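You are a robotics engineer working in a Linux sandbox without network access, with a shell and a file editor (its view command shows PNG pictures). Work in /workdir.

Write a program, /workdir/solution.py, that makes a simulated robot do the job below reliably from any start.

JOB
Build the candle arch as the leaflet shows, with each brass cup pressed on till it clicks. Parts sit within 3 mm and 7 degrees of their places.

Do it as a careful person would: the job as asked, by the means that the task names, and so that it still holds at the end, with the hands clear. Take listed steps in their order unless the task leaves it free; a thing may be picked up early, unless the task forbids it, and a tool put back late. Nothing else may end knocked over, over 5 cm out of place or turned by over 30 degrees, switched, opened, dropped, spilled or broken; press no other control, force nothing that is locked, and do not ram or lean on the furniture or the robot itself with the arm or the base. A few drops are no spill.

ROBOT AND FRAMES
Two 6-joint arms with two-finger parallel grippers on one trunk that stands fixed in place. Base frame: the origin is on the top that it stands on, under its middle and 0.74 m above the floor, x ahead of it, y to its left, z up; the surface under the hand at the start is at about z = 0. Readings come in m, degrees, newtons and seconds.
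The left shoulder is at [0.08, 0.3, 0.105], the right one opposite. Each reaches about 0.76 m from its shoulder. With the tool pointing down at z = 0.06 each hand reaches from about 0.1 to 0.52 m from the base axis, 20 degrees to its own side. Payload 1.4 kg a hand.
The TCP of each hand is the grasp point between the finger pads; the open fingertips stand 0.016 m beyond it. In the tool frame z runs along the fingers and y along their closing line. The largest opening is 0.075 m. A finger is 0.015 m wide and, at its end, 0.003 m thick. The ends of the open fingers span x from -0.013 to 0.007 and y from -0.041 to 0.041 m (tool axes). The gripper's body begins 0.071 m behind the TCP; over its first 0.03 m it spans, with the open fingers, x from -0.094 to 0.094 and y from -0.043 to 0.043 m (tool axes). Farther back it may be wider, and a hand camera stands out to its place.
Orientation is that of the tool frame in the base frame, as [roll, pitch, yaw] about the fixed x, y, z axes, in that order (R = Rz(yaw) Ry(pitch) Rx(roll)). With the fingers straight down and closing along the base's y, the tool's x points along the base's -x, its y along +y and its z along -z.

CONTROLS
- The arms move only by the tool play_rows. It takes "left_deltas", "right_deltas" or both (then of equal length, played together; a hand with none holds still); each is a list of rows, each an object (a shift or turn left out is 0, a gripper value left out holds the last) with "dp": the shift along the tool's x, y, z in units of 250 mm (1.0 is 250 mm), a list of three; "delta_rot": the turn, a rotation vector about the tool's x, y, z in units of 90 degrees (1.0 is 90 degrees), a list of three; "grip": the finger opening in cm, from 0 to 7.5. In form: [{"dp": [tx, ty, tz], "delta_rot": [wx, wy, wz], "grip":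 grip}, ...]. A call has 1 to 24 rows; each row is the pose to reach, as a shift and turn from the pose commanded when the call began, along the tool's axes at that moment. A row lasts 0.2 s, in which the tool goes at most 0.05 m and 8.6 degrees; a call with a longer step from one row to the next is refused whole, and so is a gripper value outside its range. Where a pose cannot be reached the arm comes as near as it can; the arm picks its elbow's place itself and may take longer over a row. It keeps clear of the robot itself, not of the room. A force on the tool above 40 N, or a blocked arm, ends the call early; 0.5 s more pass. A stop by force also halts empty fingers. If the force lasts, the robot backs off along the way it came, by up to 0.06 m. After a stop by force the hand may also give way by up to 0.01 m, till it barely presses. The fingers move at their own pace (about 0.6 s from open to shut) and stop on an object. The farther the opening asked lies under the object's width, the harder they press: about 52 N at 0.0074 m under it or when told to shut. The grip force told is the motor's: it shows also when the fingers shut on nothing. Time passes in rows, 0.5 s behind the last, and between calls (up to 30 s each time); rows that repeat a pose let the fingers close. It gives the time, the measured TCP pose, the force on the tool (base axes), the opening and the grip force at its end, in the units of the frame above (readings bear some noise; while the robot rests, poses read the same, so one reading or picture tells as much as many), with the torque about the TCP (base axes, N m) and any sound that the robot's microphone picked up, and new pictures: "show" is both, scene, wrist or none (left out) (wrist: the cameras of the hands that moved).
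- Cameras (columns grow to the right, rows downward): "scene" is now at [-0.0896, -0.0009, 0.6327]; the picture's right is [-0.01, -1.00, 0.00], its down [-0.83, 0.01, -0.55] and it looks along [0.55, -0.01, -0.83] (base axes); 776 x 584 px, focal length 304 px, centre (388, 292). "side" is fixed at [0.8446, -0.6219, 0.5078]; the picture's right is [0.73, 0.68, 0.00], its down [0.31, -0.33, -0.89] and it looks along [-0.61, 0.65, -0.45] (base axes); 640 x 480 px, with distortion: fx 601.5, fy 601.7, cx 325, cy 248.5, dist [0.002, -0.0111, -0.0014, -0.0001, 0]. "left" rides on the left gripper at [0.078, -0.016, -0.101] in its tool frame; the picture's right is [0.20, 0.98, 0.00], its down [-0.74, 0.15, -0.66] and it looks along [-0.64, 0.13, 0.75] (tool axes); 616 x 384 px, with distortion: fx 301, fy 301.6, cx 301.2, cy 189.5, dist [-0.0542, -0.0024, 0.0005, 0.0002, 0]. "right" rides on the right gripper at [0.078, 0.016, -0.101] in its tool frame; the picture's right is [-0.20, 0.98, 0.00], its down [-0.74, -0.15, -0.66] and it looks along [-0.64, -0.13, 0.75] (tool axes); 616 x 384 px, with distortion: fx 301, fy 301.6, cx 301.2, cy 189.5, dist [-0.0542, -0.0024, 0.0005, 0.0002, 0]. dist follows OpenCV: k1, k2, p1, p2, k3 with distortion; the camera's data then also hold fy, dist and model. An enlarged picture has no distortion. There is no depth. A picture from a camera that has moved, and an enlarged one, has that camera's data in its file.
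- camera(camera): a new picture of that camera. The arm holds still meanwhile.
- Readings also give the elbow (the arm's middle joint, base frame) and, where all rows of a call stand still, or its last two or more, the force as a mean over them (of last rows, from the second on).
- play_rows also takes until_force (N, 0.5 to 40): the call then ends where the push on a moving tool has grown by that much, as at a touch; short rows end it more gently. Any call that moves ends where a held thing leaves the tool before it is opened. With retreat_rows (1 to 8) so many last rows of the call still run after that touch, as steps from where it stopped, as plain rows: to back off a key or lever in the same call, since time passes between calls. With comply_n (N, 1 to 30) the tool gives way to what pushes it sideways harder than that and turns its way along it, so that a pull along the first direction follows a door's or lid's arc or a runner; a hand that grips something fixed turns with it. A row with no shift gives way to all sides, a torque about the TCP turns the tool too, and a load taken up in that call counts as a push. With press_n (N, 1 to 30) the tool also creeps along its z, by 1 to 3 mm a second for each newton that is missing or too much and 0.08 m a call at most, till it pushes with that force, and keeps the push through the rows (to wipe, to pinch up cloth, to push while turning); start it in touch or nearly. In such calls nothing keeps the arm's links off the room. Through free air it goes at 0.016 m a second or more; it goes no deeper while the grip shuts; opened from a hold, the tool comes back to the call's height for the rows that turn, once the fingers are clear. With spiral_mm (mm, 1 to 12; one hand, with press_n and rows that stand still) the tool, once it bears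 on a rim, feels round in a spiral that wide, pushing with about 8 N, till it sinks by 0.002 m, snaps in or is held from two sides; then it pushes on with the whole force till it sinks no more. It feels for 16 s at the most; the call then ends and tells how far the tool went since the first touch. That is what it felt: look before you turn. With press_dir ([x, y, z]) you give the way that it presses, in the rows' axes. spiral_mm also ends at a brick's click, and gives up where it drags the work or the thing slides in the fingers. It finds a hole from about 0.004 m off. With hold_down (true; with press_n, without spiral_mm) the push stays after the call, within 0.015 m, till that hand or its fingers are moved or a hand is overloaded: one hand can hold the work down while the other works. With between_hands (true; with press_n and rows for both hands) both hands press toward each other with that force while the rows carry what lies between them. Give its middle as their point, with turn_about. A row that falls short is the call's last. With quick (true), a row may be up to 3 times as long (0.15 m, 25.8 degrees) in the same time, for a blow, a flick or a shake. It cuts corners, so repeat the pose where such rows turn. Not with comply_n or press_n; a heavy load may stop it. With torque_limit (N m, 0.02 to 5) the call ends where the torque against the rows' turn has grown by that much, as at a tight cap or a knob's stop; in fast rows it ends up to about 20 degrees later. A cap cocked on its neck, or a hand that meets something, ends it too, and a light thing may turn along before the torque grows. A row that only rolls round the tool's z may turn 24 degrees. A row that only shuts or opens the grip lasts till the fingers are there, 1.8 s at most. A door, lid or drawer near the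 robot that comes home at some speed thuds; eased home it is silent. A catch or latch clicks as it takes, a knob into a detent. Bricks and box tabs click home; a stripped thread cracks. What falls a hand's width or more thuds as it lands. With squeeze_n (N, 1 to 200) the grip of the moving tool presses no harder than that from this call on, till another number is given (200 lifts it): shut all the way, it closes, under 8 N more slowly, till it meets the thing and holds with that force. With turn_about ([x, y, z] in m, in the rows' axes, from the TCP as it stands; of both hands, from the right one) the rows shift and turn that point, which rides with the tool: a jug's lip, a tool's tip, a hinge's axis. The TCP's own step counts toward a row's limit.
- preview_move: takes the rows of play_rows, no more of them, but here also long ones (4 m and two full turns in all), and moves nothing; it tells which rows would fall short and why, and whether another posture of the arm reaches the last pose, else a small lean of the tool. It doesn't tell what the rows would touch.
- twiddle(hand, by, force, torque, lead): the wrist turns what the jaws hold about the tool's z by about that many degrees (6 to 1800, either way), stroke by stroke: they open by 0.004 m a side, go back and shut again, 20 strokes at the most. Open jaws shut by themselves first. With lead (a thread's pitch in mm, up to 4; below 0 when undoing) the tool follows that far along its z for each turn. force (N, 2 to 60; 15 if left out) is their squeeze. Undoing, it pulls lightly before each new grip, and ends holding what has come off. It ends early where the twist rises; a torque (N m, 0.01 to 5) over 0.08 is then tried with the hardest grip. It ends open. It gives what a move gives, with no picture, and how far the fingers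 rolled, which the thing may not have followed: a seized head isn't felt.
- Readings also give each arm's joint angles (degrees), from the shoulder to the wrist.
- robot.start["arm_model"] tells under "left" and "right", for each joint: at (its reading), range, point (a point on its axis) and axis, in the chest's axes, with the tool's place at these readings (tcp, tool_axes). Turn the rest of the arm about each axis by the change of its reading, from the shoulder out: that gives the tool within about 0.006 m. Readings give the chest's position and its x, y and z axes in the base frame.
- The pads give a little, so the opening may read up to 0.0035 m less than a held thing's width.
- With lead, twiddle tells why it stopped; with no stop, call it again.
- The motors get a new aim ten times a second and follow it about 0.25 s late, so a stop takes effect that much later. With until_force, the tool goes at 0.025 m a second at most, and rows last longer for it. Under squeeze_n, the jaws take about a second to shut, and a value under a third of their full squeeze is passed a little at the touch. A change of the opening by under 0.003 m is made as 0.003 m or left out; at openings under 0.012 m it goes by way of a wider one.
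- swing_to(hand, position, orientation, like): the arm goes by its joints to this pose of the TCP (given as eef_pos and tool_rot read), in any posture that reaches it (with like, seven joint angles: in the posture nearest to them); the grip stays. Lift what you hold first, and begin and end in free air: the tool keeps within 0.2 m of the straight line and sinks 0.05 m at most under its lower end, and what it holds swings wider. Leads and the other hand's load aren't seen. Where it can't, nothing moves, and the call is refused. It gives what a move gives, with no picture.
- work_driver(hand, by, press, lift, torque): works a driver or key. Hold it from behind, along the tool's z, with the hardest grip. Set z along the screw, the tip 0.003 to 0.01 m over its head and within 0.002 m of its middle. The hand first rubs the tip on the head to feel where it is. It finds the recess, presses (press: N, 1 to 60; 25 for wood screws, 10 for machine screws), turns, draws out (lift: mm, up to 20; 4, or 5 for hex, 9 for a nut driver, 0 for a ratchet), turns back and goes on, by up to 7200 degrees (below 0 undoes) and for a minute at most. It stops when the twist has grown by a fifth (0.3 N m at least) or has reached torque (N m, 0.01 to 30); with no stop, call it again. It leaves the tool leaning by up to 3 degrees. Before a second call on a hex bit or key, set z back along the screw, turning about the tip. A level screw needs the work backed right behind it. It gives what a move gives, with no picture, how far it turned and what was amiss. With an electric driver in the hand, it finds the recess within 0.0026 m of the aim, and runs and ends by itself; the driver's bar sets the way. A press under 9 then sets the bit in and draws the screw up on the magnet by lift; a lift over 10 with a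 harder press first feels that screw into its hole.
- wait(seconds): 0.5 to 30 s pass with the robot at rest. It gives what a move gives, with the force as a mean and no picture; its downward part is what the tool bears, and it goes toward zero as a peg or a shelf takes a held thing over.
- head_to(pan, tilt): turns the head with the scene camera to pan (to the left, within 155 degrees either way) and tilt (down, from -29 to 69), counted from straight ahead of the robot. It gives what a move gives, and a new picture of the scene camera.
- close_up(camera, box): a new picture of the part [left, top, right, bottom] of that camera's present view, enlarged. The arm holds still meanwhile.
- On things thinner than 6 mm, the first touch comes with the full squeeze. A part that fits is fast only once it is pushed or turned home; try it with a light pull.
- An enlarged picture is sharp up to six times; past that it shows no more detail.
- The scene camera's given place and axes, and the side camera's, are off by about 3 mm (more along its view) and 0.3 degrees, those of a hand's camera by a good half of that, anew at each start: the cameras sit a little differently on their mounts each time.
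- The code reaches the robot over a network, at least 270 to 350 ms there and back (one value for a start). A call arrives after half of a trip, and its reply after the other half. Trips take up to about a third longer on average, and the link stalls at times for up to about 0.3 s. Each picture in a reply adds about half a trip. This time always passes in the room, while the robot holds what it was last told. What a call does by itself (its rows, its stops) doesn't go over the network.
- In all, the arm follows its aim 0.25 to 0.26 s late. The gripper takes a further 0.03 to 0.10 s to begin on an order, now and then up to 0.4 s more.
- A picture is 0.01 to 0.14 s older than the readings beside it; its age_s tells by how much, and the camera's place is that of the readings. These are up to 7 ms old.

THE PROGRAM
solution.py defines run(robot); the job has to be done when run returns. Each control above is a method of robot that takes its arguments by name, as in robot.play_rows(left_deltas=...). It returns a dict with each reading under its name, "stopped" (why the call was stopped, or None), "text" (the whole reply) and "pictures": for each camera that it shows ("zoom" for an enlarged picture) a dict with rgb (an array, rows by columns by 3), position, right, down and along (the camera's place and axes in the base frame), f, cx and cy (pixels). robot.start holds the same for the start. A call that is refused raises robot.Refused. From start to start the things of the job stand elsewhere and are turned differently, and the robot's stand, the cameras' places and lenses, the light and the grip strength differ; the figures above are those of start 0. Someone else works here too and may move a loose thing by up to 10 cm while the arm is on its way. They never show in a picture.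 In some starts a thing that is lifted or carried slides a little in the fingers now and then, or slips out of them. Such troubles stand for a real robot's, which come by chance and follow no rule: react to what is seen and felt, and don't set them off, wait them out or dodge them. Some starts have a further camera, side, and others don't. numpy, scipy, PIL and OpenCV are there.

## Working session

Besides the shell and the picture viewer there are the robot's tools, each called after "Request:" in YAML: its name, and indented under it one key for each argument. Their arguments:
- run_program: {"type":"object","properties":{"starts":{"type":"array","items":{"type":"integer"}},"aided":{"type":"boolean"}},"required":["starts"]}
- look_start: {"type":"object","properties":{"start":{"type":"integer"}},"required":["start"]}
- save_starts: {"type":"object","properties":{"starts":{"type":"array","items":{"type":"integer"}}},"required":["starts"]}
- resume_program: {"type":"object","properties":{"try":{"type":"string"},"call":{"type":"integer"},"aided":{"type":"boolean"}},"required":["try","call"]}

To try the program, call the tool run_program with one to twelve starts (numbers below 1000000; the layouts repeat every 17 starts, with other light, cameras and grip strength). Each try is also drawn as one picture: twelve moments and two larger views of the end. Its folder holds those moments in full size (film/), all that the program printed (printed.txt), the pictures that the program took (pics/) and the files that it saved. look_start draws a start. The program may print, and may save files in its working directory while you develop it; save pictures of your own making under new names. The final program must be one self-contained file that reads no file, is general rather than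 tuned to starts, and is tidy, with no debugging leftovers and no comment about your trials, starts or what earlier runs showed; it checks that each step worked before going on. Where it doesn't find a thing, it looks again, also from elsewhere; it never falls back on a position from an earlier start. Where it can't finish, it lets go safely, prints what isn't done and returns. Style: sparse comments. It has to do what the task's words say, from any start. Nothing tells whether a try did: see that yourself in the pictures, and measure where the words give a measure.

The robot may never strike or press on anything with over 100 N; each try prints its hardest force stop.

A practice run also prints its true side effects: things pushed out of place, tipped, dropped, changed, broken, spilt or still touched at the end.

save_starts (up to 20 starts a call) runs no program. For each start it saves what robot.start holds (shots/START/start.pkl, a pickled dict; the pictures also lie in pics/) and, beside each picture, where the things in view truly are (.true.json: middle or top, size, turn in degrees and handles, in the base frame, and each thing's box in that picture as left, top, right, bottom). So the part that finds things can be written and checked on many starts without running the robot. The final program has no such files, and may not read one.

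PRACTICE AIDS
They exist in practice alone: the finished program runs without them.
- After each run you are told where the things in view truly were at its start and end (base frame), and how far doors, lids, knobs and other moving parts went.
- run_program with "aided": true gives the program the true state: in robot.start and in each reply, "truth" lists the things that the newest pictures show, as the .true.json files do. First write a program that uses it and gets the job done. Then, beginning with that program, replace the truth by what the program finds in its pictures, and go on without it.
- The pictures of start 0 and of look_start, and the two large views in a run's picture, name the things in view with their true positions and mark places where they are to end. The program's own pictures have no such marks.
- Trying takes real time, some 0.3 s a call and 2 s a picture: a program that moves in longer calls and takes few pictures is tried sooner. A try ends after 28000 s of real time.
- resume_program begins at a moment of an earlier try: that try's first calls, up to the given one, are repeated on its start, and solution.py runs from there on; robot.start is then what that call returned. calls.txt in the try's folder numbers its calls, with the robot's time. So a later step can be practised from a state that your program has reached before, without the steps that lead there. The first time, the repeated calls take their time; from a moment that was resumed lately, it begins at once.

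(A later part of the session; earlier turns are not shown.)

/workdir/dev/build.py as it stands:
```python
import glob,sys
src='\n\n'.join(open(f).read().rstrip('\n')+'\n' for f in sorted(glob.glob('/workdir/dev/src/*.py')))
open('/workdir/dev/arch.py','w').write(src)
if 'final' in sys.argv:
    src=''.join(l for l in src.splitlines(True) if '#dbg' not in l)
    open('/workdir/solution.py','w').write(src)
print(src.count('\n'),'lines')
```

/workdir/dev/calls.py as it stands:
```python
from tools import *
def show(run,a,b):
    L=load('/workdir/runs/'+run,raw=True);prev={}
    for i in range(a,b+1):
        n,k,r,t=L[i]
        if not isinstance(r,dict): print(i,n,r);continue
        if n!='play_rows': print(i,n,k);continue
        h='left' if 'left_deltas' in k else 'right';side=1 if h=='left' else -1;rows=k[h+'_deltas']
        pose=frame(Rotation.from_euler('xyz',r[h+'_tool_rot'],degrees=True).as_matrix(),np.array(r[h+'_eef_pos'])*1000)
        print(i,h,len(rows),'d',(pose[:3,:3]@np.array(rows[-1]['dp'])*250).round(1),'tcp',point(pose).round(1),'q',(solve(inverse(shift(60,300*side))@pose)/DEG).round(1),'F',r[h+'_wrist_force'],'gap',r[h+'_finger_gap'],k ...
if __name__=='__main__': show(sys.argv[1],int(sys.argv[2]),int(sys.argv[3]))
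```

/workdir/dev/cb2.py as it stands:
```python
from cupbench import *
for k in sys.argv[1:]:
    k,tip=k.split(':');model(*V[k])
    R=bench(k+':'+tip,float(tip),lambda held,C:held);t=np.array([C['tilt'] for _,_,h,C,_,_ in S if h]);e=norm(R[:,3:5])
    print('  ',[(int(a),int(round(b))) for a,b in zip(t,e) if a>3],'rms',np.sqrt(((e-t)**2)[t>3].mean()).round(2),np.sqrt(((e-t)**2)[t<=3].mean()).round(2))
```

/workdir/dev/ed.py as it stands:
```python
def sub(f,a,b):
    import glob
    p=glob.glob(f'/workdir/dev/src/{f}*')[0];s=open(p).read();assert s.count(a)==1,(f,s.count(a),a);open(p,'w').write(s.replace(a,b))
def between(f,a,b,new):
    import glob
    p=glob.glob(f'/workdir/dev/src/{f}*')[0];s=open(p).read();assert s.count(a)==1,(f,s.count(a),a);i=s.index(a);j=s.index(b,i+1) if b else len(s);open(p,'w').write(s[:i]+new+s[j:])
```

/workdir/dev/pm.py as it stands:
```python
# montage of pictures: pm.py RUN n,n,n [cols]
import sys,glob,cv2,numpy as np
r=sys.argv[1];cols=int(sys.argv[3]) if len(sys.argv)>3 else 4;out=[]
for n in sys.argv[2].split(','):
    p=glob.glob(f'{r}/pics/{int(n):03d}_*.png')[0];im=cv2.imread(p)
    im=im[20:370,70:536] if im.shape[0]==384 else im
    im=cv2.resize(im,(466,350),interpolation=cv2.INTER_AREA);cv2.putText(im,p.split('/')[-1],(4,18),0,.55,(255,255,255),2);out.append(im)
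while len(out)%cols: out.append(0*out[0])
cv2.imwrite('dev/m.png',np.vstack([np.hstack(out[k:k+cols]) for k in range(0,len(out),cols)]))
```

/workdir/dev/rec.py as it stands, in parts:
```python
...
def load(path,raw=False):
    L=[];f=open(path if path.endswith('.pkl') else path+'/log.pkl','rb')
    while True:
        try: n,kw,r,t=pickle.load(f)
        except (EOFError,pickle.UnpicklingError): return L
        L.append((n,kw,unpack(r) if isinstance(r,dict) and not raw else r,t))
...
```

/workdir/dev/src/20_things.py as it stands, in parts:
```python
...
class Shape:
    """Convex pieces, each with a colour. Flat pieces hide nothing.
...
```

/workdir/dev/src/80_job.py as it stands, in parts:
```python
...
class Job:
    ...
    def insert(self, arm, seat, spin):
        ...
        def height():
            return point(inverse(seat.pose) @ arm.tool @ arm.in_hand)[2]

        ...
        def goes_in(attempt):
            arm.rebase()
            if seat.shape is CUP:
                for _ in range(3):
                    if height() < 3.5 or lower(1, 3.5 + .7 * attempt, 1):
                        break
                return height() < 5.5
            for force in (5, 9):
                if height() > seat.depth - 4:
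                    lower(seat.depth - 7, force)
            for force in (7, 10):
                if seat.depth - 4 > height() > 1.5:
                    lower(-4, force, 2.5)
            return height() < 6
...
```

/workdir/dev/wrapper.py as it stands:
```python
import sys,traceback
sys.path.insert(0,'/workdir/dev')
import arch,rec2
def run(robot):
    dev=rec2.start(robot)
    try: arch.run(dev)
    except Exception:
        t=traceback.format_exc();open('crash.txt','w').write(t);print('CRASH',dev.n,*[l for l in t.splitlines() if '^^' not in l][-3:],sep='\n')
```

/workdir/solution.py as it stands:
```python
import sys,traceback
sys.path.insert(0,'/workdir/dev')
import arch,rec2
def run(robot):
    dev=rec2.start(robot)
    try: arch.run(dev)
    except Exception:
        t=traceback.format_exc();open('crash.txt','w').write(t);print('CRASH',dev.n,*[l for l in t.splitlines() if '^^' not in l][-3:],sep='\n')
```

```bash
cd /workdir; python3 dev/pm.py runs/033_start218 353,354,369,372,374,380 3; grep -n "seize cup" runs/035_start218/dbg.txt | cut -c1-150; grep -E "BEST cup" runs/035_start218/dbg.txt | cut -c1-120
```

```text
254:c273 seize cup [ 246.1 -180.4   21.8] moved [ 0.3 -0.1  0.3] share [0.62, 0.66] q [-56.  47. -33.  69. -26. -98.] open 12.0
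268:c295 seize cup [187.1 166.   72.5] moved [ 1.2 -0.6  0. ] share [0.6, 0.63] q [-38. -15.  27.  77.  -3. -39.] open 12.0
278:c310 seize cup [ 337.8 -241.9   22.5] moved [ 0.6 -0.6 -0.2] share [0.59, 0.56] q [-53.  42. -18.  22. -39.  33.] open 12.0
292:c337 seize cup [425.  129.2  72.9] moved [-0.8 -1.5  0.5] share [0.69, 0.6] q [-25.  19.  -9.  64.   1. -15.] open 12.0
300:c352 seize cup [ 239.9 -279.8   21.9] moved [-0.2  0.1  0.2] share [0.58, 0.53] q [-66.  45. -27.  32. -31.  31.] open 12.0
314:c376 seize cup [247.  157.   96.6] moved [-0.1  0.7  0.1] share [0.66, 0.69] q [-35.  -8.  16.  75.   2. -35.] open 12.0
323:c394 seize cup [ 361.6 -329.1   22.1] moved [-0.1  0.6 -0.5] share [0.55, 0.0] q [ 21.  -1.  38.  47. -51.  83.] open 12.0
337:c423 seize cup [366.9 138.5  96.4] moved [ 0.4  0.2 -0.2] share [0.66, 0.59] q [-28.   9.  -1.  69.   4. -28.] open 12.0
346:c440 seize cup [ 246.2 -367.    22. ] moved [-0.7  0.5  0.4] share [0.66, 0.36] q [ 15.  17.  27.  76. -26. -37.] open 12.0
360:c471 seize cup [305.1 147.2 122.4] moved [-1.   0.1 -0.1] share [0.63, 0.64] q [-32.  -3.   5.  75.   5. -32.] open 12.0
c37    BEST cup [ 338.  -242.    22.8] 0 [(0.67, 193.2, 0), (0.59, 78.7, 17), (0.59, 74.1, 179), (0.4, 53.8, 48)] 6
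c37    BEST cup [ 239.7 -278.8   21.7] 1 [(0.68, 140.4, 1), (0.55, 42.8, 179), (0.34, 15.4, 48), (0.34, 13.3, 113)] 6
c37    BEST cup [ 361.1 -329.    22.6] 1 [(0.7, 157.4, 1), (0.63, 59.4, 14), (0.62, 51.0, 179), (0.45, 16.2, 31)] 6
c37    BEST cup [ 247.1 -367.4   21.7] 1 [(0.68, 86.4, 1), (0.48, 36.4, 180), (0.47, 30.8, 30), (0.45, 26.0, 33)] 6
c37    BEST cup [ 245.8 -180.3   21.5] 1 [(0.69, 117.8, 1), (0.54, 60.8, 179), (0.58, 59.7, 13), (0.43, 32.8, 113)] 6
```

View /workdir/dev/m.png

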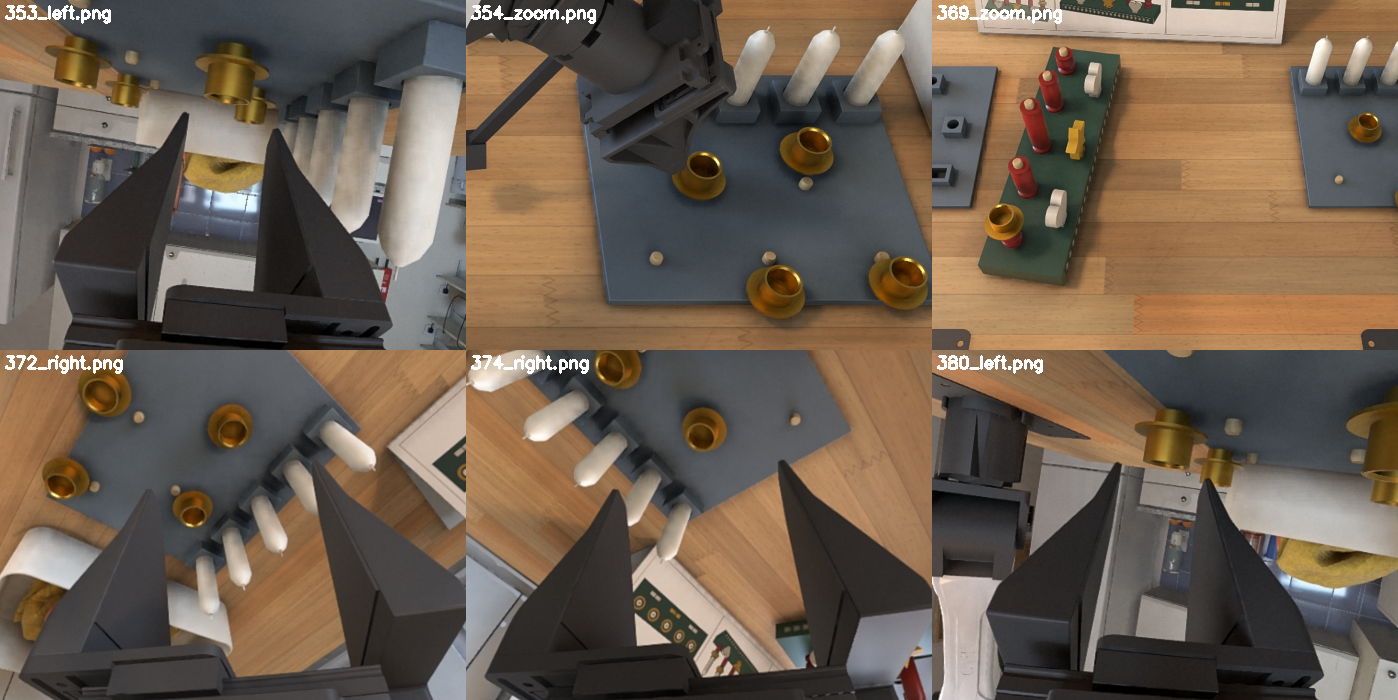

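```bash
cd /workdir/dev; python3 - <<'E'
from ed import *
sub('80',"return height() < 5.5","return height() < 5.2")
E
python3 build.py; cmp wrapper.py ../solution.py && echo wrapper
```

```text
1738 lines
wrapper
```

Request:
run_program:
  starts: [221,222,227,247,231,237]
  aided: true

```text
start 221: the program ran to its end; ended at 985 s after 568 calls; force stops 0; side effects: none; picture: runs/036_start221/film.png
truly, at the start (base frame, m): candle arch foot middle [0.35, 0.021, 0.014], turned -85.0 degrees; short column middle [0.396, 0.473, 0.027], turned 143.0 degrees; medium column middle [0.328, 0.192, 0.029], turned 3.0 degrees; tall column middle [0.34, 0.345, 0.06], turned -90.0 degrees; medium column middle [0.367, 0.265, 0.047], turned 146.0 degrees; short column middle [0.239, 0.215, 0.027], turned 50.0 degrees; wooden heart middle [0.272, 0.425, 0.034], turned -90.0 degrees; wooden star middle [0.272, 0.345, 0.039], turned -90.0 degrees; wooden heart middle [0.272, 0.265, 0.034], turned -90.0 degrees; arch candle middle [0.422, -0.187, 0.052], turned -93.0 degrees; arch candle middle [0.419, -0.235, 0.052], turned -93.0 degrees; arch candle middle [0.417, -0.283, 0.052], turned -93.0 degrees; arch candle middle [0.414, -0.331, 0.052], turned -93.0 degrees; arch candle middle [0.412, -0.379, 0.052], turned -93.0 degrees; brass candle cup middle [0.279, -0.194, 0.022], turned -93.0 degrees; brass candle cup middle [0.16, -0.371, 0.014], turned -97.0 degrees
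truly, at the end (base frame, m): candle arch foot middle [0.35, 0.021, 0.014], turned -85.0 degrees; short column middle [0.377, -0.096, 0.039], turned 89.0 degrees; medium column middle [0.372, -0.036, 0.051], turned -20.0 degrees; tall column middle [0.366, 0.023, 0.064], turned -113.0 degrees; medium column middle [0.362, 0.083, 0.051], turned 134.0 degrees; short column middle [0.357, 0.142, 0.039], turned 20.0 degrees; wooden heart middle [0.315, 0.109, 0.04], turned 95.0 degrees; wooden star middle [0.322, 0.019, 0.045], turned 94.0 degrees; wooden heart middle [0.33, -0.07, 0.04], turned -86.0 degrees; arch candle middle [0.357, 0.142, 0.113], turned -55.0 degrees; arch candle middle [0.372, -0.037, 0.138], turned -77.0 degrees; arch candle middle [0.361, 0.083, 0.138], turned -56.0 degrees; arch candle middle [0.377, -0.097, 0.113], turned -75.0 degrees; arch candle middle [0.366, 0.023, 0.163], turned 15.0 degrees; brass candle cup middle [0.357, 0.142, 0.072], turned -68.0 degrees; brass candle cup middle [0.366, 0.023, 0.122], turned 157.0 degrees
c568 The candle arch is built.

start 222: the program ran to its end; ended at 990 s after 559 calls; force stops 0; side effects: none; picture: runs/036_start222/film.png
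truly, at the start (base frame, m): candle arch foot middle [0.324, -0.069, 0.014], turned -93.0 degrees; short column middle [0.356, 0.226, 0.035], turned 132.0 degrees; medium column middle [0.419, 0.128, 0.039], turned -140.0 degrees; tall column middle [0.335, 0.283, 0.06], turned -90.0 degrees; medium column middle [0.421, 0.371, 0.047], turned 133.0 degrees; short column middle [0.363, 0.326, 0.035], turned -6.0 degrees; wooden heart middle [0.267, 0.363, 0.034], turned -90.0 degrees; wooden star middle [0.267, 0.283, 0.039], turned -90.0 degrees; wooden heart middle [0.267, 0.203, 0.034], turned -90.0 degrees; arch candle middle [0.41, -0.289, 0.052], turned -90.0 degrees; arch candle middle [0.41, -0.337, 0.052], turned -90.0 degrees; arch candle middle [0.41, -0.385, 0.052], turned -90.0 degrees; arch candle middle [0.41, -0.433, 0.052], turned -90.0 degrees; arch candle middle [0.41, -0.481, 0.052], turned -90.0 degrees; brass candle cup middle [0.255, -0.267, 0.022], turned -113.0 degrees; brass candle cup middle [0.195, -0.34, 0.014], turned -128.0 degrees
truly, at the end (base frame, m): candle arch foot middle [0.324, -0.069, 0.014], turned -93.0 degrees; short column middle [0.346, 0.05, 0.039], turned 117.0 degrees; medium column middle [0.338, -0.13, 0.051], turned -152.0 degrees; tall column middle [0.341, -0.07, 0.064], turned -142.0 degrees; medium column middle [0.344, -0.01, 0.051], turned 115.0 degrees; short column middle [0.336, -0.189, 0.039], turned -58.0 degrees; wooden heart middle [0.301, 0.022, 0.04], turned 87.0 degrees; wooden star middle [0.297, -0.068, 0.045], turned -93.0 degrees; wooden heart middle [0.293, -0.158, 0.04], turned -93.0 degrees; arch candle middle [0.346, 0.05, 0.113], turned -43.0 degrees; arch candle middle [0.336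, -0.19, 0.113], turned -82.0 degrees; arch candle middle [0.344, -0.01, 0.138], turned -53.0 degrees; arch candle middle [0.339, -0.13, 0.138], turned -63.0 degrees; arch candle middle [0.341, -0.069, 0.163], turned 6.0 degrees; brass candle cup middle [0.336, -0.189, 0.072], turned -94.0 degrees; brass candle cup middle [0.346, 0.05, 0.072], turned -135.0 degrees
c559 The candle arch is built.

start 227: the program ran to its end; ended at 1072 s after 665 calls; force stops 0; side effects: none; picture: runs/036_start227/film.png
truly, at the start (base frame, m): candle arch foot middle [0.343, -0.173, 0.014], turned -100.0 degrees; short column middle [0.471, 0.296, 0.011], turned -19.0 degrees; medium column middle [0.401, 0.152, 0.047], turned 132.0 degrees; tall column middle [0.343, 0.146, 0.06], turned -93.0 degrees; medium column middle [0.245, 0.227, 0.047], turned 161.0 degrees; short column middle [0.399, 0.227, 0.035], turned 81.0 degrees; wooden heart middle [0.279, 0.229, 0.034], turned -93.0 degrees; wooden star middle [0.275, 0.15, 0.039], turned -93.0 degrees; wooden heart middle [0.27, 0.07, 0.034], turned -93.0 degrees; arch candle middle [0.41, -0.389, 0.052], turned -90.0 degrees; arch candle middle [0.41, -0.437, 0.052], turned -90.0 degrees; arch candle middle [0.41, -0.485, 0.052], turned -90.0 degrees; arch candle middle [0.41, -0.533, 0.052], turned -90.0 degrees; arch candle middle [0.41, -0.581, 0.052], turned -90.0 degrees; brass candle cup middle [0.233, -0.355, 0.014], turned -86.0 degrees; brass candle cup middle [0.246, -0.515, 0.022], turned -100.0 degrees
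truly, at the end (base frame, m): candle arch foot middle [0.343, -0.173, 0.014], turned -101.0 degrees; short column middle [0.338, -0.294, 0.039], turned -158.0 degrees; medium column middle [0.371, -0.117, 0.051], turned 104.0 degrees; tall column middle [0.36, -0.176, 0.064], turned -133.0 degrees; medium column middle [0.349, -0.235, 0.051], turned 109.0 degrees; short column middle [0.382, -0.058, 0.039], turned 49.0 degrees; wooden heart middle [0.3, -0.257, 0.04], turned -100.0 degrees; wooden star middle [0.317, -0.169, 0.045], turned -101.0 degrees; wooden heart middle [0.333, -0.08, 0.04], turned -100.0 degrees; arch candle middle [0.382, -0.058, 0.113], turned -60.0 degrees; arch candle middle [0.338, -0.294, 0.113], turned -91.0 degrees; arch candle middle [0.371, -0.117, 0.138], turned -60.0 degrees; arch candle middle [0.349, -0.236, 0.138], turned -80.0 degrees; arch candle middle [0.36, -0.176, 0.163], turned -5.0 degrees; brass candle cup middle [0.349, -0.235, 0.097], turned -35.0 degrees; brass candle cup middle [0.382, -0.058, 0.072], turned -38.0 degrees
c665 The candle arch is built.

start 247: the program ran to its end; ended at 1063 s after 576 calls; force stops 0; side effects: none; picture: runs/036_start247/film.png
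truly, at the start (base frame, m): candle arch foot middle [0.288, 0.092, 0.014], turned -95.0 degrees; short column middle [0.347, 0.509, 0.035], turned -5.0 degrees; medium column middle [0.261, 0.482, 0.047], turned -47.0 degrees; tall column middle [0.29, 0.395, 0.06], turned -90.0 degrees; medium column middle [0.406, 0.478, 0.039], turned 100.0 degrees; short column middle [0.323, 0.282, 0.035], turned -171.0 degrees; wooden heart middle [0.222, 0.475, 0.034], turned -90.0 degrees; wooden star middle [0.222, 0.395, 0.039], turned -90.0 degrees; wooden heart middle [0.222, 0.315, 0.034], turned -90.0 degrees; arch candle middle [0.36, -0.139, 0.052], turned -90.0 degrees; arch candle middle [0.36, -0.187, 0.052], turned -90.0 degrees; arch candle middle [0.36, -0.235, 0.052], turned -90.0 degrees; arch candle middle [0.36, -0.283, 0.052], turned -90.0 degrees; arch candle middle [0.36, -0.331, 0.052], turned -90.0 degrees; brass candle cup middle [0.233, -0.103, 0.017], turned -19.0 degrees; brass candle cup middle [0.171, -0.216, 0.016], turned -96.0 degrees
truly, at the end (base frame, m): candle arch foot middle [0.288, 0.092, 0.014], turned -95.0 degrees; short column middle [0.294, -0.029, 0.039], turned -72.0 degrees; medium column middle [0.31, 0.15, 0.051], turned -108.0 degrees; tall column middle [0.305, 0.091, 0.064], turned -125.0 degrees; medium column middle [0.299, 0.031, 0.051], turned 52.0 degrees; short column middle [0.316, 0.21, 0.039], turned -178.0 degrees; wooden heart middle [0.253, 0.005, 0.04], turned 85.0 degrees; wooden star middle [0.261, 0.095, 0.045], turned 85.0 degrees; wooden heart middle [0.269, 0.184, 0.04], turned -95.0 degrees; arch candle middle [0.316, 0.21, 0.113], turned -45.0 degrees; arch candle middle [0.31, 0.151, 0.138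], turned -45.0 degrees; arch candle middle [0.305, 0.091, 0.163], turned -44.0 degrees; arch candle middle [0.299, 0.031, 0.138], turned -45.0 degrees; arch candle middle [0.295, -0.028, 0.113], turned -65.0 degrees; brass candle cup middle [0.316, 0.21, 0.072], turned 130.0 degrees; brass candle cup middle [0.299, 0.031, 0.097], turned -164.0 degrees
c576 The candle arch is built.

start 231: the program ran to its end; ended at 1107 s after 645 calls; force stops 0; side effects: none; picture: runs/036_start231/film.png
truly, at the start (base frame, m): candle arch foot middle [0.291, -0.01, 0.014], turned -125.0 degrees; short column middle [0.273, 0.422, 0.027], turned 79.0 degrees; medium column middle [0.405, 0.129, 0.011], turned 65.0 degrees; tall column middle [0.34, 0.295, 0.06], turned -90.0 degrees; medium column middle [0.369, 0.404, 0.047], turned 62.0 degrees; short column middle [0.418, 0.207, 0.035], turned -32.0 degrees; wooden heart middle [0.272, 0.375, 0.034], turned -90.0 degrees; wooden star middle [0.272, 0.295, 0.039], turned -90.0 degrees; wooden heart middle [0.272, 0.215, 0.034], turned -90.0 degrees; arch candle middle [0.41, -0.239, 0.052], turned -90.0 degrees; arch candle middle [0.41, -0.287, 0.052], turned -90.0 degrees; arch candle middle [0.41, -0.335, 0.052], turned -90.0 degrees; arch candle middle [0.41, -0.383, 0.052], turned -90.0 degrees; arch candle middle [0.41, -0.431, 0.052], turned -90.0 degrees; brass candle cup middle [0.227, -0.213, 0.017], turned 138.0 degrees; brass candle cup middle [0.217, -0.335, 0.014], turned 38.0 degrees
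truly, at the end (base frame, m): candle arch foot middle [0.292, -0.01, 0.014], turned -125.0 degrees; short column middle [0.375, 0.078, 0.039], turned 23.0 degrees; medium column middle [0.271, -0.069, 0.051], turned 47.0 degrees; tall column middle [0.306, -0.02, 0.064], turned -116.0 degrees; medium column middle [0.34, 0.029, 0.051], turned 14.0 degrees; short column middle [0.237, -0.118, 0.039], turned -57.0 degrees; wooden heart middle [0.322, 0.079, 0.04], turned -125.0 degrees; wooden star middle [0.27, 0.005, 0.045], turned -125.0 degrees; wooden heart middle [0.218, -0.069, 0.04], turned -125.0 degrees; arch candle middle [0.306, -0.02, 0.163], turned -64.0 degrees; arch candle middle [0.271, -0.069, 0.138], turned -55.0 degrees; arch candle middle [0.34, 0.029, 0.138], turned -44.0 degrees; arch candle middle [0.237, -0.118, 0.113], turned -35.0 degrees; arch candle middle [0.375, 0.078, 0.113], turned -17.0 degrees; brass candle cup middle [0.34, 0.029, 0.097], turned 100.0 degrees; brass candle cup middle [0.306, -0.02, 0.122], turned -65.0 degrees
c292 Trying again, since the cup is not where it was.
c645 The candle arch is built.

start 237: the program ran to its end; ended at 1466 s after 628 calls; force stops 0; side effects: arch column0 on the floor; picture: runs/036_start237/film.png
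truly, at the start (base frame, m): candle arch foot middle [0.337, 0.11, 0.014], turned -90.0 degrees; short column middle [0.274, 0.304, 0.011], turned 132.0 degrees; medium column middle [0.392, 0.518, 0.047], turned -76.0 degrees; tall column middle [0.34, 0.445, 0.06], turned -90.0 degrees; medium column middle [0.391, 0.316, 0.039], turned 40.0 degrees; short column middle [0.379, 0.455, 0.035], turned 102.0 degrees; wooden heart middle [0.272, 0.525, 0.034], turned -90.0 degrees; wooden star middle [0.272, 0.445, 0.039], turned -90.0 degrees; wooden heart middle [0.272, 0.365, 0.034], turned -90.0 degrees; arch candle middle [0.41, -0.089, 0.052], turned -90.0 degrees; arch candle middle [0.41, -0.137, 0.052], turned -90.0 degrees; arch candle middle [0.41, -0.185, 0.052], turned -90.0 degrees; arch candle middle [0.41, -0.233, 0.052], turned -90.0 degrees; arch candle middle [0.41, -0.281, 0.052], turned -90.0 degrees; brass candle cup middle [0.222, -0.074, 0.017], turned -57.0 degrees; brass candle cup middle [0.164, -0.247, 0.014], turned 91.0 degrees
truly, at the end (base frame, m): candle arch foot middle [0.336, 0.112, 0.014], turned -89.0 degrees; short column middle [-0.603, 2.836, -0.729], turned 91.0 degrees; medium column middle [0.46, 0.103, 0.011], turned -109.0 degrees; tall column middle [0.354, 0.112, 0.064], turned -118.0 degrees; medium column middle [0.352, 0.173, 0.051], turned -27.0 degrees; short column middle [0.351, 0.232, 0.039], turned 165.0 degrees; wooden heart middle [0.312, 0.022, 0.04], turned 91.0 degrees; wooden star middle [0.309, 0.112, 0.045], turned 91.0 degrees; wooden heart middle [0.308, 0.202, 0.04], turned -89.0 degrees; arch candle middle [0.41, -0.089, 0.052], turned -90.0 degrees; arch candle middle [0.41, -0.137, 0.052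], turned -90.0 degrees; arch candle middle [0.41, -0.185, 0.052], turned -90.0 degrees; arch candle middle [0.41, -0.233, 0.052], turned -90.0 degrees; arch candle middle [0.41, -0.281, 0.052], turned -90.0 degrees; brass candle cup middle [0.222, -0.074, 0.017], turned -57.0 degrees; brass candle cup middle [0.164, -0.247, 0.014], turned 91.0 degrees
c268 Trying again, since the short column is not where it was.
c352 Trying again, since a short column cannot be found.
c391 Trying again, since a short column cannot be found.
c430 Trying again, since a short column cannot be found.
c469 Trying again, since a short column cannot be found.
c508 Trying again, since a short column cannot be found.
c547 Trying again, since a short column cannot be found.
c586 Trying again, since a short column cannot be found.
c625 Trying again, since a short column cannot be found.
c628 Not done: placing a short column, placing a medium column, placing a cup, placing a cup, placing a cup, placing a cup, placing a cup, placing a candle, placing a candle, placing a candle, placing a candle, placing a candle
```

```bash
cd /workdir; awk '{n=substr($1,2)+0} n>=236 && n<=268' runs/036_start237/dbg.txt | cut -c1-190; cd dev; export OMP_NUM_THREADS=1; python3 calls.py 036_start237 255 269 | cut -c1-230
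```

```text
c239   gap 20.7 miss [-0.3  0.2 -0.8] force [1.2 0.4 1.7]
c243   near 0.83 [-0.7  0.2  1.1  0.2 -0.6  0. ] far 0.81 [-0.9  0.2  1.3  0.3 -0.7  0. ]
c243     [fit c243] true-est [ 1.5 -0.5 -0.4] tilt 1 est 1
c243 aim tall column share [[0.82, 0.5], [0.87, 0.96], [0.87, 0.96]] hold [-0.4  0.3  0.7  0.3 -0.5  0. ] foot [-0.  -0.2] at [-1.6 -0.1 45.4] q [-32.  13.  -2.  67.   7. -34.]
c246   near 0.79 [-0.1 -0.1 -0.  -0.  -0.2  0. ] far 0.78 [ 0.2 -0.  -0.2 -0.  -0.1  0. ]
c246     [fit c246] true-est [ 0.6  0.3 -0.1] tilt 1 est 0
c246 aim tall column share [[0.78, 0.65], [0.83, 0.96], [0.83, 0.96]] hold [ 0.2 -0.  -0.2 -0.1 -0.1  0. ] foot [0.3 0.4] at [ 0.5  0.3 24.1] q [-32.  14.   2.  62.   7. -34.]
c250   above [ 0.5  0.5 19. ] [-0.3  0.1 -0.2]
c251   lowered 9 5 False [0.2 0.5 9. ] [ 0.3 -0.5  0.2]
c252   lowered -4 7 True [-0.   0.   0.2] [-0.9  1.  -0.7]
c254   !! thud, thud None
c257   near 0.8 [-0.5  1.8 -0.4  0.1 -0.6  0. ] far 0.79 [-0.5  1.9 -0.5  0.1 -0.6  0. ]
c257     [fit c257] true-est [ 1.  -0.3  0.4] tilt 0 est 1
c257   left [0.76, 0.78] 0.63 [-0.2  1.3 -0.4  0.1 -0.7  0. ] foot [-0.8  1.1]
c257   lengths [35, 51, 83]
c257 plan cup left 17 cost 4.7 direct
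c260   near 0.56 [-0.6  0.   0.9 -0.2 -0.1  0. ] far 0.58 [-0.8 -0.   1.5 -0.8  0.3  0. ]
c260     [fit c260] 
c260 seize cup [ 112.3 -144.6   14.7] moved [-0.1  0.2  0.2] share [0.51, 0.6] q [-70.  38. -20.  72. -16. -95.] open 12.0
c264   gap 24.3 miss [ 0.4  0.3 -0.2] force [1.  0.1 2.1]
c268   near 0.68 [-1.3  0.1 -0.3 -0.   0.3  0. ] far 0.67 [-1.3  0.1 -0.3 -0.   0.3  0. ]
c268     [fit c268] 
c268 aim cup share [[0.67, 0.67], [0.0, 0.01], [0.88, 0.95]] hold [-1.4  0.1 -0.1 -0.   0.3  0. ] foot [0.4 0. ] at [ 0.4 -0.3 42.3] q [   4.    1.   15.   73.  -15. -100.]
c268 Trying again, since the short column is not where it was.
255 left 6 d [-16.6   1.3  65.4] tcp [337.2 111.7 144.6] q [-33.4  11.2  -3.1  70.5   7.  -35. ] F [0.2, 0.3, -0.6] gap 0.0337    []
256 camera {'camera': 'left'}
257 close_up {'camera': 'scene', 'box': [270, 210, 414, 319]}
258 left 12 d [-113.6 -317.8   36. ] tcp [ 124.1 -142.3   69.9] q [-70.3  38.5 -20.1  71.9 -16.2 -94.6] F [-0.9, 2.3, -1.0] gap 0.0376    []
259 camera {'camera': 'left'}
260 close_up {'camera': 'scene', 'box': [383, 316, 527, 424]}
261 left 1 d [0.5 3.4 3.2] tcp [ 124.1 -138.5   71.8] q [-70.1  37.5 -18.8  71.6 -16.5 -93.9] F [2.3, -3.1, 0.4] gap 0.0376    []
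262 left 6 d [ -7.5  -3.1 -29.2] tcp [ 116.4 -140.9   46.1] q [-71.1  37.9 -13.7  65.3 -16.5 -94.7] F [-0.3, 0.0, 1.0] gap 0.0376 16   []
263 left 1 d [-1.2 -2.6 -7.1] tcp [ 115.9 -143.6   38.5] q [-71.3  38.8 -13.2  64.  -16.6 -95.1] F [-0.7, -0.5, 0.3] gap 0.0376    []
264 left 2 d [-0. -0. -0.] tcp [ 115.1 -143.7   38.6] q [-71.4  38.7 -13.1  63.9 -16.6 -95.5] F [1.0, 0.1, 2.1] gap 0.0243    []
265 left 4 d [ 0.5  1.1 41.7] tcp [ 117.7 -143.1   77.3] q [-71.   37.6 -20.2  72.3 -16.6 -95.3] F [-1.4, 1.0, -1.0] gap 0.0243    []
266 left 17 d [-326.   300.7   68.9] tcp [352.5 235.  132.6] q [  3.9   1.2  15.4  72.7 -14.9 -99.6] F [0.2, 0.4, 1.0] gap 0.0243    []
267 camera {'camera': 'left'}
268 close_up {'camera': 'scene', 'box': [218, 205, 362, 314]}
269 wait {'seconds': 1.5}
```

```bash
cd /workdir/dev; export OMP_NUM_THREADS=1; python3 calls.py 036_start237 249 255 | cut -c1-260; python3 - <<'E'
from tools import *
L=load('../runs/036_start237',raw=True)
for n in (252,253,254,255):
    r=L[n][2];print(n,r['time'],r['left_wrist_force'],r['left_wrist_torque'],r['left_finger_gap'],r['left_grip_force'],r.get('heard'))
    print([ (t['name'],t['centre'],t['tilt']) for t in r.get('truth',[]) if 'column' in t['name'] or 'foot' in t['name']])
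print(L[254][2]['text'][:600])
for n in (245,246,256,257):
    print(n,[ (t['name'][:5],t['centre'],t['tilt'],t['yaw']) for t in L[n][2].get('truth',[]) if 'column' in t['name'] or 'foot' in t['name']])
E
```

```text
249 left 1 d [-0.6  0.2  3.5] tcp [352.4 111.1 100.6] q [-32.   13.9   3.5  61.    6.7 -34.2] F [-0.2, -0.9, -2.2] gap 0.0206    []
250 left 1 d [-0.4  1.2 -0.8] tcp [352.5 111.5 100.3] q [-32.   13.9   3.6  60.9   6.8 -33.9] F [-0.3, 0.1, -0.2] gap 0.0206    []
251 left 7 d [  1.   -0.9 -10.8] tcp [352.2 111.7  90.3] q [-32.1  13.9   5.9  58.5   7.  -34. ] F [0.3, -0.5, 0.2] gap 0.0206 5   []
252 left 6 d [ -0.1  -0.2 -13. ] tcp [351.8 111.9  81.5] q [-32.1  14.1   7.7  56.6   6.9 -34. ] F [-0.9, 1.0, -0.7] gap 0.0206 7 stopped in row 6 (left hand): the force on the tool changed   []
253 left 2 d [0. 0. 0.] tcp [353.4 111.7  81.8] q [-32.   14.3   7.3  56.6   7.  -34. ] F [-1.1, -0.1, 0.0] gap 0.0257    []
254 left 2 d [0. 0. 0.] tcp [353.3 111.6  81.9] q [-32.   14.3   7.3  56.7   7.  -34. ] F [-0.5, -0.1, 0.4] gap 0.0337   thud, thud []
255 left 6 d [-16.6   1.3  65.4] tcp [337.2 111.7 144.6] q [-33.4  11.2  -3.1  70.5   7.  -35. ] F [0.2, 0.3, -0.6] gap 0.0337    []
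252 468.4 [-0.9, 1.0, -0.7] [-0.01, 0.0, 0.01] 0.0206 53.5 None
[('candle arch foot', [0.337, 0.11, 0.014], 0), ('short column', [0.355, -0.01, 0.039], 0), ('medium column', [0.355, 0.05, 0.051], 0), ('tall column', [0.355, 0.11, 0.064], 1), ('medium column', [0.354, 0.17, 0.051], 0), ('short column', [0.353, 0.23, 0.039], 0)]
253 469.9 [-1.1, -0.1, 0.0] [0.04, -0.05, -0.01] 0.0257 0.0 None
[('candle arch foot', [0.336, 0.112, 0.014], 0), ('short column', [-0.587, 0.485, -0.04], 127), ('medium column', [0.45, 0.074, 0.011], 90), ('tall column', [0.354, 0.112, 0.064], 1), ('medium column', [0.352, 0.173, 0.051], 0), ('short column', [0.397, 0.233, 0.031], 170)]
254 471.5 [-0.5, -0.1, 0.4] [0.0, -0.02, 0.0] 0.0337 0.1 thud, thud
[('candle arch foot', [0.336, 0.112, 0.014], 0), ('short column', [-0.554, 1.265, -0.729], 90), ('medium column', [0.46, 0.103, 0.011], 90), ('tall column', [0.354, 0.112, 0.064], 0), ('medium column', [0.352, 0.173, 0.051], 0), ('short column', [0.432, 0.231, 0.011], 90)]
255 473.5 [0.2, 0.3, -0.6] [-0.01, 0.01, -0.01] 0.0337 0.2 None
[('candle arch foot', [0.336, 0.112, 0.014], 0), ('short column', [-0.578, 2.037, -0.729], 90), ('medium column', [0.46, 0.103, 0.011], 90), ('tall column', [0.354, 0.112, 0.064], 0), ('medium column', [0.352, 0.173, 0.051], 0), ('short column', [0.432, 0.231, 0.011], 90)]
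time: 471.5
left_eef_pos: [0.3533, 0.1116, 0.0819]
left_tool_rot: [-179.1, 13.6, -177.2]
left_wrist_force: [-0.5, -0.1, 0.4]
left_mean force: [-0.42, 0.22, -0.02]
left_wrist_torque: [0.0, -0.02, 0.0]
left_finger_gap: 0.0337
left_grip_force: 0.1
left_joint angles: [32.0, 14.3, 0.0, 97.4, 56.6, 97.0, 34.0]
left_elbow: [0.1318, 0.2549, 0.361]
right_eef_pos: [-0.205, -0.5626, 0.2436]
right_tool_rot: [179.7, 25.3, 45.0]
right_wrist_force: [0.5, -0.6, 0.1]
right_mean force: [0.01, 0.12, 0.11]
right_wrist_torque: [0.02, 0.01, 0.01]
right_finger_gap: 0.075
right_grip_force: 0.0
right_joint angles: [-1
245 [('candl', [0.337, 0.11, 0.014], 0, -90.0), ('short', [0.355, -0.01, 0.039], 0, 74.0), ('mediu', [0.355, 0.05, 0.051], 0, -121.0), ('tall ', [0.355, 0.11, 0.088], 1, -120.0), ('mediu', [0.354, 0.17, 0.051], 0, 37.0), ('short', [0.353, 0.23, 0.039], 0, 67.0)]
246 [('candl', [0.337, 0.11, 0.014], 0, -90.0), ('short', [0.355, -0.01, 0.039], 0, 74.0), ('mediu', [0.355, 0.05, 0.051], 0, -121.0), ('tall ', [0.355, 0.11, 0.088], 1, -120.0), ('mediu', [0.354, 0.17, 0.051], 0, 37.0), ('short', [0.353, 0.23, 0.039], 0, 67.0)]
256 [('candl', [0.336, 0.112, 0.014], 0, -89.0), ('short', [-0.581, 2.139, -0.729], 90, 92.0), ('mediu', [0.46, 0.103, 0.011], 90, -109.0), ('tall ', [0.354, 0.112, 0.064], 0, -118.0), ('mediu', [0.352, 0.173, 0.051], 0, -27.0), ('short', [0.432, 0.231, 0.011], 90, 81.0)]
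257 [('candl', [0.336, 0.112, 0.014], 0, -89.0), ('short', [-0.585, 2.287, -0.729], 90, 92.0), ('mediu', [0.46, 0.103, 0.011], 90, -109.0), ('tall ', [0.354, 0.112, 0.064], 0, -118.0), ('mediu', [0.352, 0.173, 0.051], 0, -27.0), ('short', [0.432, 0.231, 0.011], 90, 81.0)]
```

View /workdir/runs/036_start237/fit_c246.jpg

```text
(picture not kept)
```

```bash
cd /workdir; ls; ls dev dev/src; wc -l dev/src/*.py dev/final_v1.py solution.py
```

```text
dev
pics
runs
shots
solution.py
start0
dev:
__pycache__
arch.py
arch13.py
arch_final1.py
arch_v1.py
arm0.py
build.py
c212.json
cal.pkl
cal1.py
cal2.pkl
cal2.py
cal3.py
cal4.py
calls.py
cb2.py
clear.py
col1.py
collect1.py
collect2.py
core.py
cupbench.py
cupcache.pkl
cupcrop.py
cupset.pkl
cupset.py
data.py
drift.pkl
drift.py
drift2.py
drift3.py
dwell.json
dwell.log
ed.py
ends.py
ent.py
exp_big.py
exp_cycle.py
exp_dwell.py
exp_hop.py
final_v1.py
find0.png
find1.png
find10.png
find11.png
find13.png
find14.png
find16.png
find2.png
find3.png
find6.png
find7.png
find9.png
fingers.py
footgeo.py
footjumps.py
fric.py
jolt2.py
jolts.py
kerr.pkl
kerr.py
kfit.py
kfit2.py
kin.py
layouts.py
m.png
m0.png
m1.png
m2.png
m4.png
m5.png
m8.png
mini.py
mont.py
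mv.py
pm.py
reach.py
rec.py
rec2.py
replay.py
rv.py
screen.py
sh.py
src
src13
src20
src21
src22
src23
steps.py
stiff.py
t1.py
t_find.py
t_flip.py
t_hold.py
t_parts.py
t_plan.py
t_survey.py
tools.py
tr.py
v1.py
v2.py
vis0.py
world0.pkl
world1.pkl
world10.pkl
world11.pkl
world13.pkl
world14.pkl
world16.pkl
world2.pkl
world3.pkl
world6.pkl
world7.pkl
world9.pkl
wrapper.py

dev/src:
10_base.py
20_things.py
30_view.py
40_fit.py
50_arm.py
60_world.py
70_plan.py
80_job.py
   137 dev/src/10_base.py
   190 dev/src/20_things.py
   154 dev/src/30_view.py
   109 dev/src/40_fit.py
   215 dev/src/50_arm.py
   265 dev/src/60_world.py
   144 dev/src/70_plan.py
   510 dev/src/80_job.py
  1712 dev/final_v1.py
     8 solution.py
  3444 total
```

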